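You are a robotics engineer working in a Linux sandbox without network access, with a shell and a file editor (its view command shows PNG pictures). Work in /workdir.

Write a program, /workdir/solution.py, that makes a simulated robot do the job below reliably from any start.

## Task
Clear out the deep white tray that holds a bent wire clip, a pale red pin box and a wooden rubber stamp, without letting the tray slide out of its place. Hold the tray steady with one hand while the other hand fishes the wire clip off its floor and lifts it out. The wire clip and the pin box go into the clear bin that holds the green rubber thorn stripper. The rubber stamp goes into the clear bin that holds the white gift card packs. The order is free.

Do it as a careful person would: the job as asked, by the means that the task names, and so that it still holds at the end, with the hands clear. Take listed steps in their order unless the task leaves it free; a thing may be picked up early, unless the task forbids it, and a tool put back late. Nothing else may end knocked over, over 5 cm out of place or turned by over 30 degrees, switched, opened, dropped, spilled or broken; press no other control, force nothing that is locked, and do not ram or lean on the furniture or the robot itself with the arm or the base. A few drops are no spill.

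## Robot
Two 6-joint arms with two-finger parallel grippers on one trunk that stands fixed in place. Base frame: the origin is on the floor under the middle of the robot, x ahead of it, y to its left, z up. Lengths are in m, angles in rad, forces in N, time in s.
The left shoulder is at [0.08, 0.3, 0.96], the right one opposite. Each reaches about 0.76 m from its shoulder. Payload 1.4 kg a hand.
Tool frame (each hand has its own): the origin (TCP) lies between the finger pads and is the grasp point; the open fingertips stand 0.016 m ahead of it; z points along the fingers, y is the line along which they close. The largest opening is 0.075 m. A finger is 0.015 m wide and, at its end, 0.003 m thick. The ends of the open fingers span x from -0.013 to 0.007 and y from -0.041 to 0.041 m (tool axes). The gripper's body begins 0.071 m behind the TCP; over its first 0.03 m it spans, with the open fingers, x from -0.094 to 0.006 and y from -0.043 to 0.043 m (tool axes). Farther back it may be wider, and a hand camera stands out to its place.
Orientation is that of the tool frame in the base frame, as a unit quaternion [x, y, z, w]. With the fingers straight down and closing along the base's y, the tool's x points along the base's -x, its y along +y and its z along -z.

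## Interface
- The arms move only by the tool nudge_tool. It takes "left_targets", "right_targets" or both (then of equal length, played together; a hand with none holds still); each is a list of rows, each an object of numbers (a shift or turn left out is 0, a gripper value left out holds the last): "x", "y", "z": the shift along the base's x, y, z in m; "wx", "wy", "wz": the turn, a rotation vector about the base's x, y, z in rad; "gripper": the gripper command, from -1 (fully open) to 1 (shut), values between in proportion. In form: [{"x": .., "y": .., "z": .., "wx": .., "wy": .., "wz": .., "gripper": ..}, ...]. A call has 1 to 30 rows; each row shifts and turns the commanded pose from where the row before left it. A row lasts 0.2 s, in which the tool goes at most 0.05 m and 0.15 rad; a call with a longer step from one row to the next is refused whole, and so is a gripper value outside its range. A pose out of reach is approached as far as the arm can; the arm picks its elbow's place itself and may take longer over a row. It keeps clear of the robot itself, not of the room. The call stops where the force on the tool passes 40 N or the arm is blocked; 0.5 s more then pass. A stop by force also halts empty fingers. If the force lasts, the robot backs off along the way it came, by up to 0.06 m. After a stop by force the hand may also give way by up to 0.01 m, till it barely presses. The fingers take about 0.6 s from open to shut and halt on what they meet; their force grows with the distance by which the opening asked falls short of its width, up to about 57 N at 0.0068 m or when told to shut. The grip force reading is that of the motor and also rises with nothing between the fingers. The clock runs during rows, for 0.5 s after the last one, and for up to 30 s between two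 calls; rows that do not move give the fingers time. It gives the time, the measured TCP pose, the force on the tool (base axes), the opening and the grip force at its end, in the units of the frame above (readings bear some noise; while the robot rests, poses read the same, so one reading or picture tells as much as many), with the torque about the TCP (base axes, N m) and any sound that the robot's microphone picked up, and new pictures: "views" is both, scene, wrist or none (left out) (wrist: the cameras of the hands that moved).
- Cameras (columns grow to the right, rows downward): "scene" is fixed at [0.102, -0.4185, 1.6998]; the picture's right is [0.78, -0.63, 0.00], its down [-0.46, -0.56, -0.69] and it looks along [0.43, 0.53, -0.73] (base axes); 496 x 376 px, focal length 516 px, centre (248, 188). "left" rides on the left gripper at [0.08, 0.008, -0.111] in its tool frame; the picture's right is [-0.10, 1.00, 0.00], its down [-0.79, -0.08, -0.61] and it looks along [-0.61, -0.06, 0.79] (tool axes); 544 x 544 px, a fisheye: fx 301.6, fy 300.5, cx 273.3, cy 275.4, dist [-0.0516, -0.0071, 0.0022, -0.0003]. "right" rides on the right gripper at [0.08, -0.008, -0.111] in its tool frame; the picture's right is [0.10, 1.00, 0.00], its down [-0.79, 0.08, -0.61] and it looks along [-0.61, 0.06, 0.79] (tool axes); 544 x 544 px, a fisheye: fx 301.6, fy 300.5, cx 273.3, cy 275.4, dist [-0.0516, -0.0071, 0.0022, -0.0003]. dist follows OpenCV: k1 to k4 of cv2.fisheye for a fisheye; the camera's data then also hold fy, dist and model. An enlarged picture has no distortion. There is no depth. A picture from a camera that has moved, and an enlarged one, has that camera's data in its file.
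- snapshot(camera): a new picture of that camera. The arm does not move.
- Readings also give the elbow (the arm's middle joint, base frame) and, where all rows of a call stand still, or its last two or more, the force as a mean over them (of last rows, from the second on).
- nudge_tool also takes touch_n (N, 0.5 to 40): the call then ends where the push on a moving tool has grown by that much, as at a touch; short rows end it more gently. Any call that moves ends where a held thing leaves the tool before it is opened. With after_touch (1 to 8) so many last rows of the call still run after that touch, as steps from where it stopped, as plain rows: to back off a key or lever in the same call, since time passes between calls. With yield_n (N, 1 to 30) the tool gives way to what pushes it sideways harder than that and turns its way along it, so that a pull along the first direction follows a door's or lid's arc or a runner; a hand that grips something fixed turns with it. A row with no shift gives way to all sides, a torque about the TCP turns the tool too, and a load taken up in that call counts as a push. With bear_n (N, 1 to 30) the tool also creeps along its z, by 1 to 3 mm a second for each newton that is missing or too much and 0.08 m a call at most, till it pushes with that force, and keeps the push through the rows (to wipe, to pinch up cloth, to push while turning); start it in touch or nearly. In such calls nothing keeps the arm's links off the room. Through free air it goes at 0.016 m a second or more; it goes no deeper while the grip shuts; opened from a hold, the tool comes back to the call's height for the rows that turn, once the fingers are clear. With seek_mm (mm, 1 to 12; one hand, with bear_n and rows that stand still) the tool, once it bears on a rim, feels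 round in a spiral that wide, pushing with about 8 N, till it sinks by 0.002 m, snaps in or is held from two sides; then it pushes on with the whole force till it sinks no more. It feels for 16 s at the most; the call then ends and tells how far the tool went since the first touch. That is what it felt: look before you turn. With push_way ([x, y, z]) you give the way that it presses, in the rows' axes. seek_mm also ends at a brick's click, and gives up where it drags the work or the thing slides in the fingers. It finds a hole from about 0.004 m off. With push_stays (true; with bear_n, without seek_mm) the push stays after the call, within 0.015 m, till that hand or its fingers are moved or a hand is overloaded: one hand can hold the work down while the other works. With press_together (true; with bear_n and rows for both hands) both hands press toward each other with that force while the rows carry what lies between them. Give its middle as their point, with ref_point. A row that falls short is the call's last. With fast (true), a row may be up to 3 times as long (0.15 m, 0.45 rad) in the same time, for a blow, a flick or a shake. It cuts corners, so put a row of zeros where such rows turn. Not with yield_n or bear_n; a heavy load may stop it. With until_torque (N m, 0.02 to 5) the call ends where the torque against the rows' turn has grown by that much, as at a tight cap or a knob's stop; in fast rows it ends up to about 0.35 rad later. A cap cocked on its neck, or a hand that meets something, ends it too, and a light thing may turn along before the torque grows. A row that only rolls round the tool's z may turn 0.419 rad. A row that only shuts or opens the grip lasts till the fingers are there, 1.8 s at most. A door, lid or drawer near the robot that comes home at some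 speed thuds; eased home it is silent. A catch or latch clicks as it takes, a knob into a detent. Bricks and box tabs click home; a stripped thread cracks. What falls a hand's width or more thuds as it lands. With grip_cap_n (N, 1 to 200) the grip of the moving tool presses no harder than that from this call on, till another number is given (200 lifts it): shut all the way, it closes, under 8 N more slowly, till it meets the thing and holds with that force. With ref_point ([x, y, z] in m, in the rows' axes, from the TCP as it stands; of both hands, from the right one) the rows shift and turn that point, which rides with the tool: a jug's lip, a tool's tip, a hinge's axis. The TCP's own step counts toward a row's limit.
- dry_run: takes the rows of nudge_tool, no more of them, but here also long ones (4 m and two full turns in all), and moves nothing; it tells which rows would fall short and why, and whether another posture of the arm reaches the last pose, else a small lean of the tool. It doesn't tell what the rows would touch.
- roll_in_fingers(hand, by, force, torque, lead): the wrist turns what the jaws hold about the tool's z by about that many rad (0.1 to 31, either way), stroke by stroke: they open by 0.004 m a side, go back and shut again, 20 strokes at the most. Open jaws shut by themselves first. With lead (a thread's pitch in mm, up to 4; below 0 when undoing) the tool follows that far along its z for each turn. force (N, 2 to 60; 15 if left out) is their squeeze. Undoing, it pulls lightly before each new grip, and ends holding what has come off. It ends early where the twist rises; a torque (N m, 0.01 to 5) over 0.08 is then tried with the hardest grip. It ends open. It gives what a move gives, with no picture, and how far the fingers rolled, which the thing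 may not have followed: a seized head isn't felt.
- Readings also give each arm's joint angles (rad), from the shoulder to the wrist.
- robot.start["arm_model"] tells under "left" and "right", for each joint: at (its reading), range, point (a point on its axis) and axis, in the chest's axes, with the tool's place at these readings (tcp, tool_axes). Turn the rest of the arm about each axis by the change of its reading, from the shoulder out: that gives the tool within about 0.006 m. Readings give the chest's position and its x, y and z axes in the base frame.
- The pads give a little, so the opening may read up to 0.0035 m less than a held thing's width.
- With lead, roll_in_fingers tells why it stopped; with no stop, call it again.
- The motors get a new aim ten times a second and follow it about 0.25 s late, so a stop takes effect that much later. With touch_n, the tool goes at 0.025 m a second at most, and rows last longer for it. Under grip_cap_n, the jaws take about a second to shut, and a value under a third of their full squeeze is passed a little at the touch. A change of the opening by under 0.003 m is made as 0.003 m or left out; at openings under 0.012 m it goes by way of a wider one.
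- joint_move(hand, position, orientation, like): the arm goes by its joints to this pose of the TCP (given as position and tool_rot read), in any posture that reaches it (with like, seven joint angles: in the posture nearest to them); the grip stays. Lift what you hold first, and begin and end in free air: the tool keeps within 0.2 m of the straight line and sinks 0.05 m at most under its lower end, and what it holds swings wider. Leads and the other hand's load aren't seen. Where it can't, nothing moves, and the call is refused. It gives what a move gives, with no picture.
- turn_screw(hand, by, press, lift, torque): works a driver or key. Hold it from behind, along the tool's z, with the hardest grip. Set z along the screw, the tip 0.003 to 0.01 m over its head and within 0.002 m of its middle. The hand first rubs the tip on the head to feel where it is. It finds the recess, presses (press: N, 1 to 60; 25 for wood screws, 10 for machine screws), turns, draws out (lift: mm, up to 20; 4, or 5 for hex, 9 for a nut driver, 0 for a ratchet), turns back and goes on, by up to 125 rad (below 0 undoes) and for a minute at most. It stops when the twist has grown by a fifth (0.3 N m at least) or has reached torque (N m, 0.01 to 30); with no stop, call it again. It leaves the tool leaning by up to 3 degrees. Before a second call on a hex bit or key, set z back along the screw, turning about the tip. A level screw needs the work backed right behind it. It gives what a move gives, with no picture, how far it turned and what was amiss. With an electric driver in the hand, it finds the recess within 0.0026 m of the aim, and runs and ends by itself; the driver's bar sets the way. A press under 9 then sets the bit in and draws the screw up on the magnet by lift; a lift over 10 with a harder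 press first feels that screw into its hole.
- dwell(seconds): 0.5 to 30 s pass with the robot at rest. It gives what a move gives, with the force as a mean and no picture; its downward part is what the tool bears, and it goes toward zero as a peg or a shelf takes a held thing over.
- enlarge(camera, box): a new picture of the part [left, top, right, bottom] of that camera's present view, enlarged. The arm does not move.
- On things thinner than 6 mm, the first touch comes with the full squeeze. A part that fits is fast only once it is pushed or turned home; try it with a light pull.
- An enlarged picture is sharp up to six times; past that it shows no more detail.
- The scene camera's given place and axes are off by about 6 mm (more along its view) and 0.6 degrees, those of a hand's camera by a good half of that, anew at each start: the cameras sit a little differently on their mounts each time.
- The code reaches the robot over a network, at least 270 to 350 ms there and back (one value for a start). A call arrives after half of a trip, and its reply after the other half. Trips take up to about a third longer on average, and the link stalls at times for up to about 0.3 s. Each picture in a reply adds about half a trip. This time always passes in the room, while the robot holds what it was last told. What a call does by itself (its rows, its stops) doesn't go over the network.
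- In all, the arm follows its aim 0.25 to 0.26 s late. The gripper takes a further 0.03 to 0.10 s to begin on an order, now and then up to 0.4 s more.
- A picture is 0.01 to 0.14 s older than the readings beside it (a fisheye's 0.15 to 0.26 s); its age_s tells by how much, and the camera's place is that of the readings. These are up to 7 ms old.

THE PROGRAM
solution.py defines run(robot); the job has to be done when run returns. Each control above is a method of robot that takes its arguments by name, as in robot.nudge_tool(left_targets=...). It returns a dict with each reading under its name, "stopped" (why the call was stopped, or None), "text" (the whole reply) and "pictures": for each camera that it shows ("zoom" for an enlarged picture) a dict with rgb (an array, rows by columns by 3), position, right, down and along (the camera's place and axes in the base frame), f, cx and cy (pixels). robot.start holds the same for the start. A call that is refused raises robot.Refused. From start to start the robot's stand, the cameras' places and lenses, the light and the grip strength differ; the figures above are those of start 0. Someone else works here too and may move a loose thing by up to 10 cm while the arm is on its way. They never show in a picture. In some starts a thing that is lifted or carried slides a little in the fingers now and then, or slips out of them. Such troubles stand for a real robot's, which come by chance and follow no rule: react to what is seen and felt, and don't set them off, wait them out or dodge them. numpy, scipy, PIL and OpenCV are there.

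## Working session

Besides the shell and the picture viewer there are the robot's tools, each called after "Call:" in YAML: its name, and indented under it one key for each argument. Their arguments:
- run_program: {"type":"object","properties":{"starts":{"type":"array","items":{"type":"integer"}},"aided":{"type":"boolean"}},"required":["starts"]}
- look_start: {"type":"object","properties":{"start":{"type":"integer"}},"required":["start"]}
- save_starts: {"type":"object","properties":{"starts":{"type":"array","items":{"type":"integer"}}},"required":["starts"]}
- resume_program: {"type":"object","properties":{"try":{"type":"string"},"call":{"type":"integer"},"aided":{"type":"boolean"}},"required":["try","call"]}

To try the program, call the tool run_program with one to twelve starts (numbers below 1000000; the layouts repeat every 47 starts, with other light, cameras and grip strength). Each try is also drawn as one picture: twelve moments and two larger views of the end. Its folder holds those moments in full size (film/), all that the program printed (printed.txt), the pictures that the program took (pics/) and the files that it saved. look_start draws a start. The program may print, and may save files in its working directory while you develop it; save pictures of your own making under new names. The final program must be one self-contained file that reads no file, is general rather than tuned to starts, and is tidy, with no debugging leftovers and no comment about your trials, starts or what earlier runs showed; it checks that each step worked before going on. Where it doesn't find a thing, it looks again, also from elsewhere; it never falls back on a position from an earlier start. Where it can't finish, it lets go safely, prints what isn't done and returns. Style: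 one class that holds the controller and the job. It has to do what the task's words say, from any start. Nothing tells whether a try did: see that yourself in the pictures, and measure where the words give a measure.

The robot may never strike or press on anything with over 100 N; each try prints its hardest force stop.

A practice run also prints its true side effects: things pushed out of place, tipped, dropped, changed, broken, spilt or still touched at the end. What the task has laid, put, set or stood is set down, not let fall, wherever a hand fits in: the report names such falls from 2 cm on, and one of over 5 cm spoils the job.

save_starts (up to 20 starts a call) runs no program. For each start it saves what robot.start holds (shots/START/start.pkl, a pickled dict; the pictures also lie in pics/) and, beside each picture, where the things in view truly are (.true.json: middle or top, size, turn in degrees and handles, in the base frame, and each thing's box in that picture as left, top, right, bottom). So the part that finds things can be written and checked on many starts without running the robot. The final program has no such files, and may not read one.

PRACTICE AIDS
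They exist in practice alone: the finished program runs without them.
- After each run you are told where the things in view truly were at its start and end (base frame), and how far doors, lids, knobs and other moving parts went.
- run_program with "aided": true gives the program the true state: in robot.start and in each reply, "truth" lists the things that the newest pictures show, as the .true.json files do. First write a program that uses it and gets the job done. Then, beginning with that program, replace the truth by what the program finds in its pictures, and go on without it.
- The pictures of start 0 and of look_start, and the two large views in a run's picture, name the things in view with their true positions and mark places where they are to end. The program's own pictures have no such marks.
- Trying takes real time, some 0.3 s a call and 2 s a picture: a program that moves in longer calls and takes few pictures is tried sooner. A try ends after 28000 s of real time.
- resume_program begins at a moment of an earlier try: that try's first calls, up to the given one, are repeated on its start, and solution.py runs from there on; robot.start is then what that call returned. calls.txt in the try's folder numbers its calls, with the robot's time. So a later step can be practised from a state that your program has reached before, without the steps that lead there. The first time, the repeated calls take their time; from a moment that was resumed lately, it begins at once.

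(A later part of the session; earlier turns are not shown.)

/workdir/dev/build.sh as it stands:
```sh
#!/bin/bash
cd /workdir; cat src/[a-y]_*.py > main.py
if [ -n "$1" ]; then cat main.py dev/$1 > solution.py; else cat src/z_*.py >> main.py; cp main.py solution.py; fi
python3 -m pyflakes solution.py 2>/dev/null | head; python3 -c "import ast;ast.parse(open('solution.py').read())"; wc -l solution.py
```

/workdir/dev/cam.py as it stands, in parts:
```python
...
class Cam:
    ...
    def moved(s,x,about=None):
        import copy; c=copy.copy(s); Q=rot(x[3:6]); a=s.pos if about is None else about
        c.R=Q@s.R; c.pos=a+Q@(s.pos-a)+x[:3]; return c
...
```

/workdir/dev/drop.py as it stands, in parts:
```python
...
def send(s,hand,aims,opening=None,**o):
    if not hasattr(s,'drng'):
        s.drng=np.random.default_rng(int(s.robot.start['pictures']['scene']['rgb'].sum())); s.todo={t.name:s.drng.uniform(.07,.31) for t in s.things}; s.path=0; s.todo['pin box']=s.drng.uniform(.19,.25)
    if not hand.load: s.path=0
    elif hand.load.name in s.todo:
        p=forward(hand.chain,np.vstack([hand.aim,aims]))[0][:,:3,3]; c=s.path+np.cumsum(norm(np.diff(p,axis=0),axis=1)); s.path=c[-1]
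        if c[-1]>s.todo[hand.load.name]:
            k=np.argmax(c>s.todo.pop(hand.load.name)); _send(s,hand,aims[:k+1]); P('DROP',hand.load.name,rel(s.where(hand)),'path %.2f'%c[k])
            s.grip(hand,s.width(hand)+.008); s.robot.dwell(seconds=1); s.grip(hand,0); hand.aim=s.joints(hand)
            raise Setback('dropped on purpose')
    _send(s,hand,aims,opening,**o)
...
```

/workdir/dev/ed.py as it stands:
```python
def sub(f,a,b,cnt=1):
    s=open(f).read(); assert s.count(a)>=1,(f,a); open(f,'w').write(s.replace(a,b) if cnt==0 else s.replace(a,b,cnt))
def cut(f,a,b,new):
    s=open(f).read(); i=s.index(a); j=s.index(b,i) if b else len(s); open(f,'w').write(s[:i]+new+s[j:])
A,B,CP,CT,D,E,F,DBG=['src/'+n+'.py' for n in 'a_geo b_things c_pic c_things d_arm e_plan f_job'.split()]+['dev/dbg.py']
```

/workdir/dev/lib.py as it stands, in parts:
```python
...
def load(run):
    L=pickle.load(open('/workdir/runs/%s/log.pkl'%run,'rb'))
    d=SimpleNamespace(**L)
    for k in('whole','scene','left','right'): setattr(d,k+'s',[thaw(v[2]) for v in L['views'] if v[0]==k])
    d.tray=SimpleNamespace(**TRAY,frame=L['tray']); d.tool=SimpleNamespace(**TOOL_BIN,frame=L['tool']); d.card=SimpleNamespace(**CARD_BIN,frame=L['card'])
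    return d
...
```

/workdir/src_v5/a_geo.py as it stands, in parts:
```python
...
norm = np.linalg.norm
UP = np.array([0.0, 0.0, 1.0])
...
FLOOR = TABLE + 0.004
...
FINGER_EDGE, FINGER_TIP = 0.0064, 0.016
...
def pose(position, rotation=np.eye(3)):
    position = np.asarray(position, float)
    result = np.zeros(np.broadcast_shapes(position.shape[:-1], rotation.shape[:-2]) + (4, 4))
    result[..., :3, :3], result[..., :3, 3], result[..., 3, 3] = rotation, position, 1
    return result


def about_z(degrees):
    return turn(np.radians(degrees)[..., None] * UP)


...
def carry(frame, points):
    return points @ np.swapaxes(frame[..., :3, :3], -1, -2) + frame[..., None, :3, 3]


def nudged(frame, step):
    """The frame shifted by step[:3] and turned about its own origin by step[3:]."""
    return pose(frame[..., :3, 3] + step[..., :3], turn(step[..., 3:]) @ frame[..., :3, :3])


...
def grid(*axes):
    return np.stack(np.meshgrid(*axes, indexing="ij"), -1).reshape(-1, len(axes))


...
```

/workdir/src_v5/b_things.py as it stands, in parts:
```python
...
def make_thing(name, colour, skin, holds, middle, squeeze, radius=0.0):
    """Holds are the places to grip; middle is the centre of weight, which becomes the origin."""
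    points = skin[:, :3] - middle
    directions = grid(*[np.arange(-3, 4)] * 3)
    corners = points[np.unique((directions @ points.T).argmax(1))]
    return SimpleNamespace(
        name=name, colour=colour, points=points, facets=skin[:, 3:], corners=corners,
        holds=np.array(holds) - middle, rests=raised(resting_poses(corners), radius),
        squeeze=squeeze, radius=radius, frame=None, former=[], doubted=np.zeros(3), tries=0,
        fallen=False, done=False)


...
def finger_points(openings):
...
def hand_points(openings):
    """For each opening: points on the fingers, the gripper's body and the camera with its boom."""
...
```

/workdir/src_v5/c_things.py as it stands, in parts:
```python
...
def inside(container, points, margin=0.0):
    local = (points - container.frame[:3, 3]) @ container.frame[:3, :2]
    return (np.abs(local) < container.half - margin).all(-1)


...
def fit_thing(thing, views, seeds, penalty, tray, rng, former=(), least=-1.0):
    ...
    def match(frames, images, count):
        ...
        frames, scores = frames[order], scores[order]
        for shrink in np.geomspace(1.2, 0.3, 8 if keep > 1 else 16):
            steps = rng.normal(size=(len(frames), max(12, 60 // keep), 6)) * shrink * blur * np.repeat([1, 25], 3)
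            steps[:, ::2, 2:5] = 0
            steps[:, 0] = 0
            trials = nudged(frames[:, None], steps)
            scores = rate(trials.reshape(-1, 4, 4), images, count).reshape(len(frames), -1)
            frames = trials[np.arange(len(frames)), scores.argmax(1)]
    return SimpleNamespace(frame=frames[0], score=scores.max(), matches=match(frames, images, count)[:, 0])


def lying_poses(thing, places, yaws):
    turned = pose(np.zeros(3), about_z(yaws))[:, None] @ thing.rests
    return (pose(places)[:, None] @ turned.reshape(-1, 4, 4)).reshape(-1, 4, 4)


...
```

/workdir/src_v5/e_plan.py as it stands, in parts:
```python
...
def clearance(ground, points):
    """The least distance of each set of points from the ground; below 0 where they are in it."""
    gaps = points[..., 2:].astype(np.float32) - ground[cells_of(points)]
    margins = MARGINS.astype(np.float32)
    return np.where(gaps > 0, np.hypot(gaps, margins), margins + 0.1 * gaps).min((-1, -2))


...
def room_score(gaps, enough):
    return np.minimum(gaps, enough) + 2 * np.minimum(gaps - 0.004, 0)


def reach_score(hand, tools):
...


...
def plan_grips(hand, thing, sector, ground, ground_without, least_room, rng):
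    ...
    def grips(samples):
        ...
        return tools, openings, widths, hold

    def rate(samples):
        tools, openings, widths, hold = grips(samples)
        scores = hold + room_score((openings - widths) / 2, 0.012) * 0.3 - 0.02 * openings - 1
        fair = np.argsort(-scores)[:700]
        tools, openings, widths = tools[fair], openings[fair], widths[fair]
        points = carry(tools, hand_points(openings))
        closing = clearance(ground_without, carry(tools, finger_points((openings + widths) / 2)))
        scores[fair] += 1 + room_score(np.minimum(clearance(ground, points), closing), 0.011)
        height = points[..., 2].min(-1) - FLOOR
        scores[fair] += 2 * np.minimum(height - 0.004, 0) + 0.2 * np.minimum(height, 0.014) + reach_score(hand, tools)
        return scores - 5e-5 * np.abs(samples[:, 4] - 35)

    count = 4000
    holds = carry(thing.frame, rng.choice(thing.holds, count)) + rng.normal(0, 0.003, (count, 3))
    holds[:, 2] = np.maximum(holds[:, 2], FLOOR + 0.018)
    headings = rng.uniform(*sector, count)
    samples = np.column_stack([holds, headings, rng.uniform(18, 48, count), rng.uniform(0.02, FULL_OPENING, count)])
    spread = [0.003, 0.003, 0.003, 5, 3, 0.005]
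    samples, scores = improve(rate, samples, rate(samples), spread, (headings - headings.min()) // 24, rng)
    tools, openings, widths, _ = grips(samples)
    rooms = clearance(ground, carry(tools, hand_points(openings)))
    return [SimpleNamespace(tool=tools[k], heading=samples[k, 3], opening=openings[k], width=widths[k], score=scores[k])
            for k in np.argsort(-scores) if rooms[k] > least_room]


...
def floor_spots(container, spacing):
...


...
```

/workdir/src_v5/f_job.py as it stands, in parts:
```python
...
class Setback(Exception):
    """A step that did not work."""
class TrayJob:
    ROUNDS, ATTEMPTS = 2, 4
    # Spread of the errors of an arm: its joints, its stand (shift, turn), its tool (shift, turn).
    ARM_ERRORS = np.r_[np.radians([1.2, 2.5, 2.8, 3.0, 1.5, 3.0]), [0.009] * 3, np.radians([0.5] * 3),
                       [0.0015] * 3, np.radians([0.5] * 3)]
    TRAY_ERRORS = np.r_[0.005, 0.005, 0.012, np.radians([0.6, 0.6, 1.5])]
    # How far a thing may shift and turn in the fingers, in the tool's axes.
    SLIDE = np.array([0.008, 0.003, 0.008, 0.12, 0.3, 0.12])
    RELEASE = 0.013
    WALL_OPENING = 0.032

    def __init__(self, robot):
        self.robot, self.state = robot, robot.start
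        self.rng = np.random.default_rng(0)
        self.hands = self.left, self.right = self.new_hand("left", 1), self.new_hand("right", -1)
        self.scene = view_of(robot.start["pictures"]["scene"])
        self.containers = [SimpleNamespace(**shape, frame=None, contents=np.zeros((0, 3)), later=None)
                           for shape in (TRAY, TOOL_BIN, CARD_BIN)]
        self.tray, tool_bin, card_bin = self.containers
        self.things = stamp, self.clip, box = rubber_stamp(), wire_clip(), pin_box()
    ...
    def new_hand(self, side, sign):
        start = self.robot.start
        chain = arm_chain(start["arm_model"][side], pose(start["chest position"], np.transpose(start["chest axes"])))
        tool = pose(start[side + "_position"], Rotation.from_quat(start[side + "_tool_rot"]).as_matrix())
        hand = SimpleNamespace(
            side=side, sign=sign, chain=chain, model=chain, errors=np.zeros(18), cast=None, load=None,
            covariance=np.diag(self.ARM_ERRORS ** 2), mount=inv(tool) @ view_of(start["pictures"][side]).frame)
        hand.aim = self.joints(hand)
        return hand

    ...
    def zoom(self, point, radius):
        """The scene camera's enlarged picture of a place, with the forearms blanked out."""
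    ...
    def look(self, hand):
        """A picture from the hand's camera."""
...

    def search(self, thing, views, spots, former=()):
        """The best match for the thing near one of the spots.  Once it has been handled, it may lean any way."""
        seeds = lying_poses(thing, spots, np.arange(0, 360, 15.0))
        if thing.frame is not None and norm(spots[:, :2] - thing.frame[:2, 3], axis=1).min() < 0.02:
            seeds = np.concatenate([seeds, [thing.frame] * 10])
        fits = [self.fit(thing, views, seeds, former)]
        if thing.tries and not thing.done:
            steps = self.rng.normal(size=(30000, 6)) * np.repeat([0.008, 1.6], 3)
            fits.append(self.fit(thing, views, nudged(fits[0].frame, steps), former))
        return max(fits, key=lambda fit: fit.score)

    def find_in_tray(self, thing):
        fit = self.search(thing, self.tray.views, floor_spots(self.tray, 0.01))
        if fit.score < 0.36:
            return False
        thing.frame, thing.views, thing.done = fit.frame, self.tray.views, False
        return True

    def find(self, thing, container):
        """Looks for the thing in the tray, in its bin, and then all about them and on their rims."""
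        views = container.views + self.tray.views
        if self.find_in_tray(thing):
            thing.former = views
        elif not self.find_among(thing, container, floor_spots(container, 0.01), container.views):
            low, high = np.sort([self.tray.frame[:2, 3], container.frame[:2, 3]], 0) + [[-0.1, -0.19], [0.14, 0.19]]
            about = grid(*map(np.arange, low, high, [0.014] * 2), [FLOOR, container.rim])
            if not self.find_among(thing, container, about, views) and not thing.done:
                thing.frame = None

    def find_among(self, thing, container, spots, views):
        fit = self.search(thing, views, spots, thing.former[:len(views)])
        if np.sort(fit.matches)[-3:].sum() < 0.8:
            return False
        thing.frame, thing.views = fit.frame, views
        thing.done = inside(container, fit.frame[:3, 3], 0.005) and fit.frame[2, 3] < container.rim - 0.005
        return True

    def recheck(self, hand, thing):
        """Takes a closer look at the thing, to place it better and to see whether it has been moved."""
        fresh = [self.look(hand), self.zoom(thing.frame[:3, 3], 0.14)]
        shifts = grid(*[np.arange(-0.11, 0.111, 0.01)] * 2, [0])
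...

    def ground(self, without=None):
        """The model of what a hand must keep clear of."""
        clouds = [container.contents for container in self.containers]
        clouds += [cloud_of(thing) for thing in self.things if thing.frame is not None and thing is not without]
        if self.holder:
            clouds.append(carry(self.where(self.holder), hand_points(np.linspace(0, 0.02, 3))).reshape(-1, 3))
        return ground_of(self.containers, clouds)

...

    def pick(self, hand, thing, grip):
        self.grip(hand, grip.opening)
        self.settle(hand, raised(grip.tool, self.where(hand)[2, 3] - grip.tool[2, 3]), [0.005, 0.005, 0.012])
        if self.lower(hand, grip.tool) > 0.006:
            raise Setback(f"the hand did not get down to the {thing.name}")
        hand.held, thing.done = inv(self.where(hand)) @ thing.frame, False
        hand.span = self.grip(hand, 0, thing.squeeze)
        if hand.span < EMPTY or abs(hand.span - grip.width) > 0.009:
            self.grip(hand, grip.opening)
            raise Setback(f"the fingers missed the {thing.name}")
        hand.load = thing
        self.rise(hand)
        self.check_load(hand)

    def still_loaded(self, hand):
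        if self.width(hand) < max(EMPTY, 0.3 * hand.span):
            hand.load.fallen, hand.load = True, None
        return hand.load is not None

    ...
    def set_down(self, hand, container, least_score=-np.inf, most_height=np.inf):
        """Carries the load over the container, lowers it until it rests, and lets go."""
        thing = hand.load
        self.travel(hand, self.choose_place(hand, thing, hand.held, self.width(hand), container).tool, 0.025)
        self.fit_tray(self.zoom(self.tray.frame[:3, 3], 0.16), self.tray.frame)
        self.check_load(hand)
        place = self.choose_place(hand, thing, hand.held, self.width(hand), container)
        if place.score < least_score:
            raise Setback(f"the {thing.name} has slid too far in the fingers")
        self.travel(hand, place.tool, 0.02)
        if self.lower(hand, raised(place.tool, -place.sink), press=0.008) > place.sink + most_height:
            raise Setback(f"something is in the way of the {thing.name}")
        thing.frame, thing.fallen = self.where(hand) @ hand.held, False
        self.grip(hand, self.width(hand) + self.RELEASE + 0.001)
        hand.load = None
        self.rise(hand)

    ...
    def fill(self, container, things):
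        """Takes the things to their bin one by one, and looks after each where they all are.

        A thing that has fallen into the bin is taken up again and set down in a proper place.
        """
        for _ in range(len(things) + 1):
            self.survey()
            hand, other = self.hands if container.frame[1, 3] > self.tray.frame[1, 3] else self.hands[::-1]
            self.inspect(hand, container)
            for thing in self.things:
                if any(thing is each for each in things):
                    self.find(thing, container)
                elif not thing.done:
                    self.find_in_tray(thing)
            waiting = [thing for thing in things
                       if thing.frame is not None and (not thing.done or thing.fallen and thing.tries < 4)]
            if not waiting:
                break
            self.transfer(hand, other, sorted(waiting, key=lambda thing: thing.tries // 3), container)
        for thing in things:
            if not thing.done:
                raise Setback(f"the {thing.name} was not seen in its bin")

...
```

```bash
cd /workdir; grep -v "^  settle\|^  look\|TEXT\|outline" runs/018_start6/log.txt | cut -c1-190 | sed -n 121,260p | grep -v "place \|TRUTH"
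```

```text
SETBACK in pick dropped on purpose
SETBACK in transfer dropped on purpose
SETBACK in fill dropped on purpose
fill bin with the thorn stripper wire clip t343 call 134
survey t343 call 134
  grip 32 -> 31.7 0.1 moved [ 0.2 -0.   0. ]
  grip 0 -> 0.0 8.9 moved [0. 0. 0.]
  tray sc 114 [553.3  62.8] -0.3
inspect left bin with the thorn stripper t354 call 142
find wire clip bin with the thorn stripper t382 call 152
   fit wire clip [52, 55, 56] n 16642 [ -4  63 911] yaw -9 lean 0 gap -0 m [83 85 81] 0.9s err [4. 1. 2.] y82 t3
   fit wire clip [52, 55, 56] n 30000 [ -4  63 911] yaw -9 lean 0 gap -0 m [83 86 82] 1.1s err [4. 1. 1.] y82 t3
find pin box bin with the thorn stripper t382 call 152
   fit pin box [52, 55, 56] n 33274 [  2 -15 924] yaw -0 lean 0 gap 0 m [103  -3 106] 1.7s err [ 2. -0.  0.] y0 t0
transfer left right wire clip bin with the thorn stripper t382 call 152
   grips 27 [  3 -15 928] h-0 t35 o75 w40 c11 | 27 [  3 -15 930] h-0 t41 o75 w40 c14 | 26 [ 10 -15 931] h-0 t33 o67 w40 c14 |
   grips 17 [ 12  77 927] h16 t35 o33 w5 c11 | 16 [  7  76 933] h7 t28 o32 w5 c11 | 12 [-10  47 922] h-90 t35 o44 w20 c12 |
hold_tray right  t382 call 152
   wall 8 [-72 -62 964] h76 t33
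  grip 0 -> 2.9 12.5 moved [-1.2 -0.5 -1.8]
approach left wire clip  t414 call 162
   fit wire clip [61, 62] n 3960 [ -5  64 911] yaw -8 lean 0 gap -0 m [89  4] 0.6s err [3. 0. 1.] y83 t2
   fit wire clip [61, 62, 52, 55, 56] n 1 [ -4  63 911] yaw -9 lean 0 gap -0 m [89  1 82 86 81] 0.8s err [4. 0. 1.] y83 t2
   fit wire clip [63, 64] n 3960 [ -5  63 911] yaw -8 lean 0 gap -0 m [89  4] 0.6s err [3. 0. 1.] y83 t2
   fit wire clip [63, 64, 61, 62, 52, 55, 56] n 1 [ -4  63 911] yaw -9 lean 0 gap -0 m [86  0 90  1 81 86 79] 1.1s err [5. 0. 1.] y83 t2
   grips 17 [ 14  78 925] h19 t35 o29 w4 c11 |
pick left wire clip  t426 call 170
  grip 29 -> 29.1 0.1 moved [ 0.1 -0.2  3. ]
  grip 0 -> 2.2 28.3 moved [-0.9  0.5 -2.3]
   fit wire clip [65, 66] n 3000 [  -8   67 1025] yaw -12 lean 2 gap 113 m [80 84] 0.5s err [4. 2. 2.] y78 t1
  slid [ 0.6  2.6 -5.1] [ 3.3 -0.3  1.9] w 0.0022
  grip 32 -> 31.7 0.0 moved [-0.1  0.  -0. ]
set_down left bin with the thorn stripper   t453 call 183
  tray sc 115 [551.7  63. ] 0.9
   fit wire clip [68, 69] n 3000 [ -10  234 1012] yaw -29 lean 2 gap 99 m [65 82] 0.6s err [9. 7. 2.] y61 t4
  slid [ 0.7 -0.5  1. ] [ 0.7  1.3 -0.3] w 0.0022
  grip 16 -> 16.0 0.0 moved [-0.2  0.  -2.7]
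survey t476 call 195
  tray sc 116 [551.7  62.8] 0.9
inspect left bin with the thorn stripper t479 call 199
find wire clip bin with the thorn stripper t506 call 209
   fit wire clip [70, 73, 74] n 16632 [-77  -8 914] yaw 29 lean 0 gap -0 m [15  7 33] 0.9s err [ -60. -228.   -1.] y61 t2
   fit wire clip [70, 73, 74] n 30000 [-83  14 931] yaw 112 lean 93 gap 0 m [34 37 63] 1.1s err [ -76. -209.   11.] y61 t2
find pin box bin with the thorn stripper t506 call 209
   fit pin box [70, 73, 74] n 33274 [  3 -15 924] yaw 1 lean 0 gap 0 m [102   0 107] 1.6s err [ 3. -0.  0.] y1 t0
transfer left right wire clip bin with the thorn stripper t506 call 209
   grips 27 [  4 -15 927] h1 t38 o67 w40 c13 | 27 [  3 -15 931] h1 t42 o68 w40 c14 |
   grips 13 [-80  18 933] h-79 t33 o72 w15 c7 | 13 [-80  18 931] h-78 t27 o72 w16 c5 | 3 [-78  52 947] h59 t28 o72 w4 c15 |
approach left wire clip  t506 call 209
   fit wire clip [78, 79] n 8376 [-80  31 928] yaw 78 lean 87 gap 0 m [31 30] 0.5s err [ -74. -193.   12.] y61 t2
   fit wire clip [78, 79, 70, 73, 74] n 1 [-83  14 931] yaw 112 lean 93 gap 0 m [ 8 30 34 37 63] 0.7s err [ -76. -209.   11.] y61 t2
   fit wire clip [80, 81] n 8376 [-83  59 931] yaw 108 lean 94 gap 0 m [31 43] 0.6s err [ -77. -163.   11.] y61 t2
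   fit wire clip [80, 81, 78, 79, 70, 73, 74] n 1 [-82  14 931] yaw 109 lean 94 gap 0 m [14 31 11 29 33 36 60] 1.0s err [ -76. -208.   11.] y61 t2
   grips 11 [-79  -7 951] h-93 t32 o54 w4 c2 |
pick left wire clip  t527 call 215
  grip 54 -> 55.7 0.1 moved [ 1.4 -0.1  1.5]
  grip 0 -> 2.6 27.7 moved [ 5.9 -1.2  8.4]
   fit wire clip [82, 83] n 3000 [ -80   21 1048] yaw -163 lean 81 gap 126 m [32 47] 0.6s err [ -88. -212.  140.] y61 t2
  slid [-7.9  1.4 -6.2] [-3.4 32.4  8.3] w 0.0026
set_down left bin with the thorn stripper   t548 call 225
  tray sc 21 [551.7  62.8] 0.9
   fit wire clip [85, 86] n 3000 [   5  239 1044] yaw -102 lean 61 gap 119 m [42 31] 0.6s err [ 74. 295. 137.] y61 t2
  slid [-2.9  0.1  3.3] [-1.8 -2.1  1.6] w 0.0026
SETBACK in set_down something is in the way of the wire clip
SETBACK in transfer something is in the way of the wire clip
SETBACK in fill something is in the way of the wire clip
fill bin with the thorn stripper wire clip t564 call 232
survey t564 call 232
  grip 0 -> 2.6 27.8 moved [ 0.1  0.1 -0.5]
set_down left tray t565 call 233
  tray sc 21 [551.7  62.8] 0.9
   fit wire clip [88, 89] n 3000 [  -5   55 1031] yaw -123 lean 52 gap 95 m [48 35] 0.5s err [  68. -114.  118.] y61 t2
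  slid [-5.8 -1.1  6.6] [-7.  26.7 -4.8] w 0.0026
SETBACK in set_down the left arm stopped: out of reach
SETBACK in survey the left arm stopped: out of reach
SETBACK in fill the left arm stopped: out of reach
fill bin with the thorn stripper wire clip t582 call 243
survey t582 call 243
  grip 0 -> 2.6 26.7 moved [-2.5  0.1  1.2]
set_down left tray t584 call 244
  tray sc 17 [551.7  62.8] 0.9
   fit wire clip [91, 92] n 3000 [  14   71 1016] yaw -138 lean 46 gap 80 m [38 23] 0.5s err [  99. -106.  102.] y61 t2
  slid [ 1.7  2.1 -6.6] [-1.1  1.9  0.7] w 0.0026
  grip 17 -> 17.0 0.9 moved [ -2.4   3.9 -22.1]
```

```bash
cd /workdir; cat > dev/st.py <<'E'
import re,glob,sys,numpy as np,collections
R=collections.defaultdict(list)
for f in sorted(sum([glob.glob('runs/%s_start*/log.txt'%p) for p in sys.argv[1:]],[])):
    if '018_start6' in f: continue
    ph=''
    for l in open(f):
        if not l.startswith(' '): ph=l.split()[0]
        m=re.match(r'   fit (\w+ \w+) \[(.*?)\] n (\d+) \[(.*?)\].* lean (\d+) .* m \[(.*?)\] .*err \[(.*?)\] y\S+ t(\d+)',l)
        if not m: continue
        n=int(m[3]);pos=np.array(m[4].split(),float);ma=np.array(m[6].split(),float);er=np.linalg.norm(np.array(m[7].split(),float))
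        if ph=='find': kind=('tray' if len(ma)==3 else 'bin' if len(ma)==4 else 'about')+(' tumbled' if n==30000 else ''); q=np.sort(ma)[-3:].mean()
        elif ph=='approach' and n==1: kind='kept'; q=ma[:2].max()
        else: continue
        R[m[1],kind,er<16].append((q,np.sort(ma)[-2:].mean(),f[5:-8],ma,er,m[8]))
for k in sorted(R):
    v=sorted(R[k],key=lambda x:x[0],reverse=not k[2])
    print(k,len(v),'med %.0f'%np.median([x[0] for x in v]),*['| %.0f %s %s e%.0f t%s'%(x[0],x[2][1:].replace('_start','/'),x[3].astype(int),x[4],x[5]) for x in v[:3]])
E
python3 dev/st.py 016 017 018
```

```text
('pin box', 'about', np.True_) 1 med 34 | 34 18/2 [ 0  5 14 -8  0 63 26] e13 t1
('pin box', 'about tumbled', np.True_) 1 med 35 | 35 18/2 [ 0  5 14 -8  0 64 26] e13 t1
('pin box', 'bin', np.False_) 1 med 14 | 14 18/2 [ 0 12 30 -8] e39 t1
('pin box', 'bin', np.True_) 17 med 86 | 78 16/23 [ 50  75  42 108] e6 t0 | 78 16/28 [69 70 75 88] e7 t4 | 79 16/25 [61 78 71 88] e6 t4
('pin box', 'bin tumbled', np.False_) 1 med 14 | 14 18/2 [ 0 12 31 -8] e39 t1
('pin box', 'bin tumbled', np.True_) 2 med 94 | 92 18/4 [59 98 94 84] e1 t29 | 96 18/5 [ 76  73 107 106] e8 t82
('pin box', 'kept', np.True_) 70 med 96 | 57 16/28 [ 14  57  46  99 105  19 104] e0 t0 | 67 16/15 [ 54  67  67   5 107] e3 t0 | 67 16/15 [ 35  67  53  67  67   5 106] e3 t0
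('pin box', 'tray', np.False_) 20 med -25 | 43 18/4 [17 33 79] e51 t10 | 3 17/1 [ 35  -2 -25] e51 t89 | -2 18/2 [ 13 -22   4] e61 t1
('pin box', 'tray', np.True_) 114 med 77 | 56 18/2 [76 85  8] e2 t0 | 57 17/3 [108 -41 104] e1 t0 | 57 18/5 [91 -3 84] e1 t0
('pin box', 'tray tumbled', np.False_) 3 med -10 | 0 18/2 [0 0 0] e339 t1 | -10 18/5 [ -5 -21  -5] e315 t82 | -23 18/4 [-16 -33 -20] e401 t29
('pin box', 'tray tumbled', np.True_) 7 med 68 | 36 18/2 [87 -2 24] e5 t1 | 56 18/2 [76 85  8] e2 t0 | 67 18/5 [107 -12 106] e2 t0
('rubber stamp', 'about', np.False_) 1 med 15 | 15 17/5 [11 -2 10  0 11 23  6] e16 t92
('rubber stamp', 'about', np.True_) 3 med 16 | 15 17/5 [12  0 10  0 12 22  5] e16 t92 | 16 17/5 [13  5 11 -2 13 23  5] e16 t92 | 17 17/5 [12 -3 14 -4 13 23  6] e16 t92
('rubber stamp', 'bin', np.False_) 4 med -36 | -28 17/5 [-20 -25 -38 -87] e176 t92 | -34 17/5 [-28 -36 -39 -64] e174 t92 | -38 17/5 [-35 -37 -41 -61] e180 t92
('rubber stamp', 'bin', np.True_) 18 med 80 | 32 17/2 [22 46 -5 28] e9 t109 | 43 18/2 [34 58 16 37] e9 t109 | 64 17/4 [ 37  78 -11  78] e1 t0
('rubber stamp', 'bin tumbled', np.True_) 3 med 66 | 43 18/2 [34 57 16 37] e9 t109 | 66 18/5 [ 62  77 -20  60] e12 t109 | 88 18/4 [ 90  92 -49  82] e1 t0
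('rubber stamp', 'kept', np.False_) 6 med 50 | 53 17/5 [25 53 50 31 51] e20 t68 | 52 17/5 [28 52 50 31 58] e17 t66 | 50 17/5 [21 50 27 52 50 30 57] e17 t66
('rubber stamp', 'kept', np.True_) 54 med 78 | 48 18/5 [38 48 46 54 55 59 37] e11 t71 | 57 18/5 [30 57 58 65 64] e12 t71 | 60 16/23 [60 57 69 57 56 71 90] e3 t0
('rubber stamp', 'tray', np.False_) 23 med -2 | 53 18/5 [51 52 56] e17 t71 | 53 18/5 [50 52 56] e16 t72 | 46 17/5 [49 31 58] e16 t66
('rubber stamp', 'tray', np.True_) 30 med 83 | 35 17/5 [30 46 28] e10 t92 | 36 17/5 [30 47 31] e10 t92 | 36 17/5 [30 47 32] e10 t92
('rubber stamp', 'tray tumbled', np.False_) 4 med -2 | 67 18/5 [67 76 58] e32 t69 | -1 18/2 [-1 -1 -2] e222 t109 | -2 18/4 [-3 -2 -2] e185 t0
('rubber stamp', 'tray tumbled', np.True_) 6 med 63 | 57 18/5 [48 70 54] e11 t109 | 59 18/5 [64 51 61] e13 t68 | 63 18/5 [61 63 66] e12 t71
('wire clip', 'about', np.True_) 1 med 29 | 29 17/3 [21  7  2 39 21  0 27] e5 t2
('wire clip', 'bin', np.True_) 57 med 74 | 25 17/3 [24 12  2 40] e5 t2 | 42 16/25 [14 63 49 11] e15 t3 | 44 16/18 [13 64 56  5] e8 t4
('wire clip', 'bin tumbled', np.True_) 4 med 74 | 73 18/5 [24 83 75 60] e14 t4 | 74 18/2 [75 76 71 58] e5 t3 | 74 18/5 [53 76 77 70] e13 t6
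('wire clip', 'kept', np.True_) 54 med 84 | 64 17/1 [64 63 76 70 68] e3 t2 | 67 16/28 [55 67 85 70 78 77 71] e3 t2 | 68 16/16 [66 68 84 78 68 80 69] e3 t2
('wire clip', 'tray', np.False_) 57 med 9 | 21 17/5 [ 7 30 26] e267 t3 | 20 17/5 [ 4 30 25] e270 t3 | 19 17/5 [ 3 28 26] e276 t3
('wire clip', 'tray', np.True_) 73 med 74 | 65 17/3 [64 57 73] e1 t3 | 65 18/4 [63 75 57] e2 t3 | 66 18/4 [63 75 59] e2 t3
('wire clip', 'tray tumbled', np.False_) 4 med 13 | 36 18/2 [-4 37 74] e259 t3 | 13 18/5 [20 16  3] e242 t4 | 13 18/5 [21 18 -1] e250 t6
('wire clip', 'tray tumbled', np.True_) 3 med 69 | 68 18/4 [65 61 78] e4 t3 | 69 18/4 [65 65 78] e4 t3 | 79 18/2 [78 79 80] e5 t3
```

```bash
cd /workdir; cat > /tmp/e1.py <<'E'
exec(open('dev/ed.py').read())
sub(CT,"""    return SimpleNamespace(frame=frames[0], score=scores.max(), matches=match(frames, images, count)[:, 0])
""","""    matches = match(frames, images, count)[:, 0]
    return SimpleNamespace(frame=frames[0], score=scores.max(), views=views[:present], matches=matches,
                           support=np.sort(matches)[-3:].mean())
""")
sub(B,"fallen=False","upset=False")
cut(F,"    def search(self","    def ground(self",'''    def search(self, thing, views, spots, former=()):
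        """The best match for the thing near one of the spots.  Once it has been upset, it may lean any way."""
        former, seeds = former[:len(views)], lying_poses(thing, spots, np.arange(0, 360, 15.0))
        if thing.frame is not None and norm(spots[:, :2] - thing.frame[:2, 3], axis=1).min() < 0.02:
            seeds = np.concatenate([seeds, [thing.frame] * 10])
        lying = self.fit(thing, views, seeds, former)
        if thing.upset and lying.support > 0.1:
            steps = self.rng.normal(size=(30000, 6)) * np.repeat([0.008, 1.6], 3)
            leaning = self.fit(thing, views, nudged(lying.frame, steps), former)
            if leaning.score > lying.score and leaning.support > 0.55:
                return leaning
        return lying

    def search_tray(self, thing):
        fit = self.search(thing, self.tray.views, floor_spots(self.tray, 0.01))
        return fit if fit.support > 0.33 and inside(self.tray, fit.frame[:3, 3], 0.01) else None

    def find(self, thing, container):
        """Looks for the thing in the tray.  If it may have left that: in its bin, then on the rims and all about."""
        views = container.views + self.tray.views
        fit = in_tray = self.search_tray(thing)
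        if thing.tries or not in_tray:
            in_bin = self.search(thing, container.views, floor_spots(container, 0.01), thing.former)
            fit = in_tray if in_tray and in_tray.support > in_bin.support else in_bin
        if fit.support < self.SEEN:
            low, high = np.sort([self.tray.frame[:2, 3], container.frame[:2, 3]], 0) + [[-0.1, -0.19], [0.14, 0.19]]
            about = grid(*map(np.arange, low, high, [0.014] * 2), [FLOOR, container.rim])
            fit = self.search(thing, views, about, thing.former)
        if fit is in_tray:
            thing.former = views
        if fit.support >= self.SEEN:
            thing.frame, thing.views = fit.frame, fit.views
            thing.done = inside(container, fit.frame[:3, 3], 0.005) and fit.frame[2, 3] < container.rim - 0.005
        elif not thing.done:
            thing.frame = None

    def recheck(self, hand, thing):
        """Takes a closer look at the thing, to place it better and to see whether it has been moved."""
        place = thing.frame[:3, 3]
        fresh = [self.look(hand), self.zoom(place, 0.14)]
        spots = place + grid(*[np.arange(-0.11, 0.111, 0.01)] * 2, [0])
        spots = spots[inside(self.tray, spots, 0.02) == inside(self.tray, place)]
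        seeds = pose(spots[:, None], about_z(np.arange(0, 360, 15.0)) @ thing.frame[:3, :3])
        anew = self.fit(thing, fresh, seeds.reshape(-1, 4, 4))
        kept = self.fit(thing, fresh + thing.views, thing.frame[None])
        if kept.matches[:2].max() < 0.4:
            raise Setback(f"the {thing.name} is not where it was seen")
        if anew.matches.sum() > max(kept.matches[:2].sum(), 0.2) + 0.3 and norm(place - thing.doubted) > 0.005:
            thing.doubted = place
            raise Setback(f"the {thing.name} seems to have been moved")
        thing.frame, thing.views = kept.frame, kept.views

''')
sub(F,"""    WALL_OPENING = 0.032
""","""    WALL_OPENING = 0.032
    SEEN = 0.27  # the least support by which the views show a thing
""")
sub(F,"""    def pick(self, hand, thing, grip):
""","""    def pick(self, hand, thing, grip):
        thing.upset = True
""")
sub(F,"""            hand.load.fallen, hand.load = True, None
""","""            hand.load = None
""")
sub(F,"thing.frame, thing.fallen = self","thing.frame, thing.upset = self")
sub(F,"thing.fallen and","thing.upset and")
sub(F,"""                elif not thing.done:
                    self.find_in_tray(thing)
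""","""                elif not thing.done and (fit := self.search_tray(thing)):
                    thing.frame = fit.frame
""")
sub(F,"cast=None, load=None,\n","cast=None,\n            load=None, held=None, span=None,\n")
cut(E,"    def rate(samples):\n        tools, openings, widths, hold","    count = 4000",'''    def room(tools, openings, widths):
        across = grid([0.0], np.linspace(-0.5, 0.5, 11), [0.0]) * openings[:, None, None] + FINGER_TIP * UP
        closing = np.concatenate([finger_points((openings + widths) / 2), across], 1)
        return np.minimum(clearance(ground, carry(tools, hand_points(openings))),
                          clearance(ground_without, carry(tools, closing)))

    def rate(samples):
        tools, openings, widths, hold = grips(samples)
        scores = hold + room_score((openings - widths) / 2, 0.012) * 0.3 - 0.02 * openings - 1
        fair = np.argsort(-scores)[:700]
        tools, openings, widths = tools[fair], openings[fair], widths[fair]
        height = carry(tools, hand_points(openings))[..., 2].min(-1) - FLOOR
        scores[fair] += 1 + room_score(room(tools, openings, widths), 0.011) + reach_score(hand, tools)
        scores[fair] += 2 * np.minimum(height - 0.004, 0) + 0.2 * np.minimum(height, 0.014)
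        return scores - 5e-5 * np.abs(samples[:, 4] - 35)

''')
sub(E,"    rooms = clearance(ground, carry(tools, hand_points(openings)))\n","    rooms = room(tools, openings, widths)\n")
E
python3 /tmp/e1.py; python3 --version; for r in runs/016_start* runs/017_start* runs/018_start*; do echo -n "$r: "; grep -i -h "tray" $r/*.txt | grep -i -v "tray sc\|outline\|hold_tray\|Setback\|set_down" | tail -2 | cut -c1-150 | tr '\n' ' '; echo; done | tail -12; ls runs/018_start2
```

```text
Python 3.13.15
runs/016_start29: 
runs/016_start30:    TRUTH tray [540.  20. 936.] -> [537.  21. 937.] 90.0 1 
runs/017_start0: 
runs/017_start1: 
runs/017_start2: 
runs/017_start3: 
runs/017_start4: 
runs/017_start5:    TRUTH tray [543.  20. 936.] -> [540.  25. 936.] 92.0 0    TRUTH tray [540.  25. 936.] -> [538.  28. 936.] 93.0 0 
runs/018_start2:    TRUTH tray [538.  19. 936.] -> [542.  19. 937.] 90.0 1 
runs/018_start4:    TRUTH tray [540. -31. 936.] -> [543. -31. 937.] 90.0 1 
runs/018_start5:    TRUTH tray [540.  20. 936.] -> [542.  18. 936.] 90.0 0 
runs/018_start6:    TRUTH tray [607. 165. 986.] -> [601. 161. 986.] 131.0 24    TRUTH tray [601. 161. 986.] -> [497. 212. 987.] 110.0 25 
calls.txt
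film
film.png
log.pkl
log.txt
pics
printed.txt
solution.py
```

```bash
cd /workdir; sed -i "s/; s.todo\['pin box'\]=s.drng.uniform(.19,.25)//" dev/drop.py; dev/build.sh drop.py
```

```text
1450 solution.py
```

Call:
run_program:
  starts: [6,7,8,9,10]
  aided: true

```text
start 6: the program ran to its end; ended at 612 s after 250 calls; force stops 0; side effects: pin box was dropped, not set down; pin box was let fall 8 cm into its place; picture: runs/019_start6/film.png
truly, at the start (base frame, m): rubber stamp middle [0.54, -0.005, 0.943], turned 0.0 degrees; card bin middle [0.56, -0.135, 0.934], turned 90.0 degrees; ribbon tray middle [0.54, 0.07, 0.936], turned 90.0 degrees; bent wire clip middle [0.547, 0.125, 0.913], turned 90.0 degrees; tool bin middle [0.56, 0.285, 0.934], turned 90.0 degrees; pin box middle [0.54, 0.055, 0.924], turned 0.0 degrees; gold ring middle [0.529, -0.179, 0.912], turned -150.0 degrees; lace roll middle [0.488, 0.325, 0.921], turned 89.0 degrees; gold ring middle [0.528, -0.165, 0.915], turned -90.0 degrees; gold ring middle [0.527, -0.156, 0.909], turned 150.0 degrees; gold ring middle [0.529, -0.156, 0.912], turned -130.0 degrees; ring tub middle [0.54, -0.167, 0.926], turned 90.0 degrees; gold ring middle [0.552, -0.17, 0.915], turned -110.0 degrees; key bunch middle [0.603, -0.251, 0.908], turned 0.0 degrees; gold ring middle [0.551, -0.156, 0.912], turned -170.0 degrees; gift card pack middle [0.54, -0.128, 0.942], turned 90.0 degrees
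truly, at the end (base frame, m): rubber stamp middle [0.487, -0.169, 0.943], turned 92.0 degrees; card bin middle [0.557, -0.137, 0.934], turned 91.0 degrees; ribbon tray middle [0.535, 0.071, 0.936], turned 92.0 degrees; bent wire clip middle [0.56, 0.248, 0.917], turned 17.0 degrees; tool bin middle [0.559, 0.285, 0.934], turned 90.0 degrees; pin box middle [0.516, 0.278, 0.928], turned 45.0 degrees; lace roll middle [0.488, 0.325, 0.921], turned 89.0 degrees; gold ring middle [0.527, -0.184, 0.912], turned -149.0 degrees; gold ring middle [0.526, -0.185, 0.909], turned 131.0 degrees; gold ring middle [0.526, -0.171, 0.915], turned -89.0 degrees; thorn stripper middle [0.549, 0.286, 0.906], turned 89.0 degrees; ring tub middle [0.538, -0.173, 0.926], turned 91.0 degrees; gold ring middle [0.527, -0.162, 0.912], turned -129.0 degrees; gold ring middle [0.525, -0.162, 0.909], turned 151.0 degrees; gold ring middle [0.55, -0.184, 0.912], turned 171.0 degrees; gold ring middle [0.55, -0.175, 0.915], turned -109.0 degrees
truly, parts that move: door key turns from -150 (shut) to 150 (open) degrees: 0 at the start, 0 to 0 on the way, 0 at the end
Setback: dropped on purpose.
Setback: dropped on purpose.
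Setback: dropped on purpose.
Setback: there is no room to grip the pin box.
Done: the rubber stamp into the bin with the gift cards.
Done: the wire clip into the bin with the thorn stripper.
Done: the pin box into the bin with the thorn stripper.

start 7: the program ran to its end; ended at 995 s after 328 calls; force stops 0; side effects: none; picture: runs/019_start7/film.png
truly, at the start (base frame, m): rubber stamp middle [0.54, -0.105, 0.943], turned 0.0 degrees; card bin middle [0.56, -0.235, 0.934], turned 90.0 degrees; ribbon tray middle [0.54, -0.03, 0.936], turned 90.0 degrees; bent wire clip middle [0.547, 0.025, 0.913], turned 90.0 degrees; tool bin middle [0.56, 0.185, 0.934], turned 90.0 degrees; pin box middle [0.54, -0.045, 0.924], turned 0.0 degrees; lace roll middle [0.488, 0.225, 0.921], turned 89.0 degrees; gold ring middle [0.529, -0.279, 0.912], turned -150.0 degrees; gold ring middle [0.527, -0.256, 0.909], turned 150.0 degrees; gold ring middle [0.528, -0.265, 0.915], turned -90.0 degrees; gold ring middle [0.529, -0.256, 0.912], turned -130.0 degrees; ring tub middle [0.54, -0.267, 0.926], turned 90.0 degrees; gold ring middle [0.552, -0.27, 0.915], turned -110.0 degrees; gold ring middle [0.551, -0.256, 0.912], turned -170.0 degrees; gift card pack middle [0.54, -0.228, 0.942], turned 90.0 degrees; gift card pack middle [0.54, -0.211, 0.947], turned 90.0 degrees
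truly, at the end (base frame, m): rubber stamp middle [0.779, -0.146, 0.939], turned -37.0 degrees; card bin middle [0.56, -0.235, 0.934], turned 90.0 degrees; ribbon tray middle [0.538, -0.03, 0.936], turned 90.0 degrees; bent wire clip middle [0.523, 0.145, 0.915], turned 23.0 degrees; tool bin middle [0.56, 0.185, 0.934], turned 90.0 degrees; pin box middle [0.57, 0.188, 0.937], turned -33.0 degrees; lace roll middle [0.488, 0.225, 0.921], turned 89.0 degrees; gold ring middle [0.528, -0.266, 0.915], turned -90.0 degrees; gold ring middle [0.529, -0.279, 0.912], turned -150.0 degrees; gold ring middle [0.527, -0.279, 0.909], turned 130.0 degrees; gold ring middle [0.529, -0.256, 0.912], turned -130.0 degrees; gift card pack middle [0.54, -0.228, 0.942], turned 90.0 degrees; ring tub middle [0.54, -0.267, 0.926], turned 90.0 degrees; gift card pack middle [0.54, -0.211, 0.947], turned 90.0 degrees; gold ring middle [0.551, -0.279, 0.912], turned 170.0 degrees; gold ring middle [0.552, -0.27, 0.915], turned -110.0 degrees
Setback: dropped on purpose.
Setback: the rubber stamp was not seen in its bin.
Setback: the rubber stamp was not seen in its bin.
Setback: the rubber stamp was not seen in its bin.
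Setback: dropped on purpose.
Setback: the rubber stamp was not seen in its bin.
Setback: the rubber stamp was not seen in its bin.
Setback: the rubber stamp was not seen in its bin.
Setback: the rubber stamp was not seen in its bin.
Not done: the rubber stamp into the bin with the gift cards.
Done: the wire clip into the bin with the thorn stripper.
Done: the pin box into the bin with the thorn stripper.

start 8: the program ran to its end; ended at 697 s after 284 calls; force stops 0; side effects: none; picture: runs/019_start8/film.png
truly, at the start (base frame, m): rubber stamp middle [0.54, -0.055, 0.943], turned 0.0 degrees; card bin middle [0.56, -0.185, 0.934], turned 90.0 degrees; ribbon tray middle [0.54, 0.02, 0.936], turned 90.0 degrees; bent wire clip middle [0.547, 0.075, 0.913], turned 90.0 degrees; tool bin middle [0.56, 0.235, 0.934], turned 90.0 degrees; pin box middle [0.54, 0.005, 0.924], turned 0.0 degrees; lace roll middle [0.488, 0.275, 0.921], turned 89.0 degrees; gold ring middle [0.529, -0.229, 0.912], turned -150.0 degrees; gold ring middle [0.528, -0.215, 0.915], turned -90.0 degrees; gold ring middle [0.529, -0.206, 0.912], turned -130.0 degrees; ring tub middle [0.54, -0.217, 0.926], turned 90.0 degrees; thorn stripper middle [0.549, 0.236, 0.906], turned 89.0 degrees; gold ring middle [0.552, -0.22, 0.915], turned -110.0 degrees; gold ring middle [0.551, -0.206, 0.912], turned -170.0 degrees; gift card pack middle [0.54, -0.178, 0.942], turned 90.0 degrees; stub wire bundle middle [0.584, 0.293, 0.909], turned 90.0 degrees
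truly, at the end (base frame, m): rubber stamp middle [0.608, -0.178, 0.943], turned -87.0 degrees; card bin middle [0.56, -0.185, 0.934], turned 90.0 degrees; ribbon tray middle [0.542, 0.021, 0.936], turned 90.0 degrees; bent wire clip middle [0.517, 0.232, 0.917], turned 33.0 degrees; tool bin middle [0.56, 0.235, 0.934], turned 90.0 degrees; pin box middle [0.547, 0.208, 0.929], turned -12.0 degrees; lace roll middle [0.488, 0.275, 0.921], turned 89.0 degrees; gold ring middle [0.529, -0.229, 0.912], turned -150.0 degrees; gold ring middle [0.528, -0.216, 0.915], turned -90.0 degrees; ring tub middle [0.54, -0.217, 0.926], turned 90.0 degrees; gold ring middle [0.529, -0.206, 0.912], turned -130.0 degrees; gold ring middle [0.527, -0.207, 0.909], turned 150.0 degrees; gift card pack middle [0.54, -0.178, 0.942], turned 90.0 degrees; gold ring middle [0.551, -0.229, 0.912], turned 170.0 degrees; gold ring middle [0.552, -0.22, 0.915], turned -110.0 degrees; gold ring middle [0.553, -0.229, 0.909], turned 90.0 degrees
Setback: dropped on purpose.
Setback: dropped on purpose.
Setback: dropped on purpose.
Done: the rubber stamp into the bin with the gift cards.
Done: the wire clip into the bin with the thorn stripper.
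Done: the pin box into the bin with the thorn stripper.

start 9: the program ran to its end; ended at 802 s after 322 calls; force stops 0; side effects: wire clip was dropped, not set down; bent wire clip was let fall 9 cm into its place; picture: runs/019_start9/film.png
truly, at the start (base frame, m): rubber stamp middle [0.54, -0.005, 0.943], turned 0.0 degrees; card bin middle [0.56, -0.135, 0.934], turned 90.0 degrees; ribbon tray middle [0.54, 0.07, 0.936], turned 90.0 degrees; bent wire clip middle [0.547, 0.125, 0.913], turned 90.0 degrees; tool bin middle [0.56, 0.285, 0.934], turned 90.0 degrees; pin box middle [0.54, 0.055, 0.924], turned 0.0 degrees; gold ring middle [0.527, -0.179, 0.909], turned 130.0 degrees; lace roll middle [0.488, 0.325, 0.921], turned 89.0 degrees; gold ring middle [0.528, -0.165, 0.915], turned -90.0 degrees; gold ring middle [0.527, -0.156, 0.909], turned 150.0 degrees; gold ring middle [0.529, -0.156, 0.912], turned -130.0 degrees; ring tub middle [0.54, -0.167, 0.926], turned 90.0 degrees; gold ring middle [0.552, -0.17, 0.915], turned -110.0 degrees; key bunch middle [0.603, -0.251, 0.908], turned 0.0 degrees; gold ring middle [0.551, -0.156, 0.912], turned -170.0 degrees; gift card pack middle [0.54, -0.128, 0.942], turned 90.0 degrees
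truly, at the end (base frame, m): rubber stamp middle [0.49, -0.16, 0.943], turned 91.0 degrees; card bin middle [0.56, -0.135, 0.934], turned 90.0 degrees; ribbon tray middle [0.542, 0.069, 0.936], turned 90.0 degrees; bent wire clip middle [0.554, 0.307, 0.918], turned -4.0 degrees; tool bin middle [0.56, 0.285, 0.934], turned 90.0 degrees; pin box middle [0.545, 0.262, 0.928], turned -13.0 degrees; lace roll middle [0.488, 0.325, 0.921], turned 89.0 degrees; thorn stripper middle [0.549, 0.286, 0.906], turned 89.0 degrees; ring tub middle [0.54, -0.167, 0.926], turned 90.0 degrees; stub wire bundle middle [0.584, 0.343, 0.909], turned 90.0 degrees; gift card pack middle [0.54, -0.128, 0.942], turned 90.0 degrees; gift card pack middle [0.54, -0.111, 0.947], turned 90.0 degrees; key bunch middle [0.603, -0.251, 0.908], turned 0.0 degrees; wire paddle middle [0.612, 0.285, 0.912], turned 89.0 degrees; chalkboard tag middle [0.628, 0.276, 0.916], turned 89.0 degrees; small peg middle [0.648, 0.303, 0.907], turned 89.0 degrees
truly, parts that move: split ring turns from -110 (shut) to 110 (open) degrees: -0.4 at the start, -0.4 to -0.4 on the way, -0.4 at the end; door key turns from -150 (shut) to 150 (open) degrees: 0 at the start, 0 to 0 on the way, 0 at the end; door key turns from -150 (shut) to 150 (open) degrees: 0 at the start, 0 to 0 on the way, -0 at the end
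Setback: dropped on purpose.
Setback: dropped on purpose.
Setback: there is no room to grip the wire clip.
Setback: there is no room to grip the wire clip.
Setback: dropped on purpose.
Setback: the left arm stopped: stopped in row 8 (left hand): the held thing left the tool; the commanded pose is now the measured one.
Setback: the pin box slipped out of the fingers.
Setback: there is no room to grip the wire clip.
Done: the rubber stamp into the bin with the gift cards.
Done: the wire clip into the bin with the thorn stripper.
Done: the pin box into the bin with the thorn stripper.

start 10: the program ran to its end; ended at 742 s after 311 calls; force stops 0; side effects: none; picture: runs/019_start10/film.png
truly, at the start (base frame, m): rubber stamp middle [0.54, -0.105, 0.943], turned 0.0 degrees; card bin middle [0.56, -0.235, 0.934], turned 90.0 degrees; ribbon tray middle [0.54, -0.03, 0.936], turned 90.0 degrees; bent wire clip middle [0.547, 0.025, 0.913], turned 90.0 degrees; tool bin middle [0.56, 0.185, 0.934], turned 90.0 degrees; pin box middle [0.54, -0.045, 0.924], turned 0.0 degrees; lace roll middle [0.488, 0.225, 0.921], turned 89.0 degrees; gold ring middle [0.528, -0.265, 0.915], turned -90.0 degrees; gold ring middle [0.529, -0.256, 0.912], turned -130.0 degrees; ring tub middle [0.54, -0.267, 0.926], turned 90.0 degrees; gold ring middle [0.552, -0.27, 0.915], turned -110.0 degrees; gold ring middle [0.551, -0.256, 0.912], turned -170.0 degrees; gift card pack middle [0.54, -0.228, 0.942], turned 90.0 degrees; gift card pack middle [0.54, -0.211, 0.947], turned 90.0 degrees; thorn stripper middle [0.549, 0.186, 0.906], turned 89.0 degrees; stub wire bundle middle [0.584, 0.243, 0.909], turned 90.0 degrees
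truly, at the end (base frame, m): rubber stamp middle [0.489, -0.209, 0.943], turned -96.0 degrees; card bin middle [0.56, -0.235, 0.934], turned 90.0 degrees; ribbon tray middle [0.538, -0.03, 0.936], turned 90.0 degrees; bent wire clip middle [0.528, 0.193, 0.918], turned 57.0 degrees; tool bin middle [0.56, 0.185, 0.934], turned 90.0 degrees; pin box middle [0.533, 0.171, 0.93], turned 10.0 degrees; lace roll middle [0.488, 0.225, 0.921], turned 89.0 degrees; gold ring middle [0.527, -0.267, 0.915], turned -89.0 degrees; gold ring middle [0.528, -0.28, 0.912], turned -149.0 degrees; gold ring middle [0.526, -0.28, 0.909], turned 131.0 degrees; gold ring middle [0.528, -0.258, 0.912], turned -129.0 degrees; gold ring middle [0.526, -0.258, 0.909], turned 151.0 degrees; gift card pack middle [0.539, -0.229, 0.941], turned 91.0 degrees; ring tub middle [0.539, -0.269, 0.926], turned 91.0 degrees; gift card pack middle [0.538, -0.211, 0.946], turned 91.0 degrees; gold ring middle [0.551, -0.271, 0.915], turned -109.0 degrees
truly, parts that move: split ring turns from -110 (shut) to 110 (open) degrees: -0.4 at the start, -0.4 to -0.4 on the way, -0.4 at the end
Setback: dropped on purpose.
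Setback: dropped on purpose.
Setback: the left arm stopped: stopped in row 7 (left hand): the held thing left the tool; the commanded pose is now the measured one.
Setback: dropped on purpose.
Done: the rubber stamp into the bin with the gift cards.
Done: the wire clip into the bin with the thorn stripper.
Done: the pin box into the bin with the thorn stripper.
```

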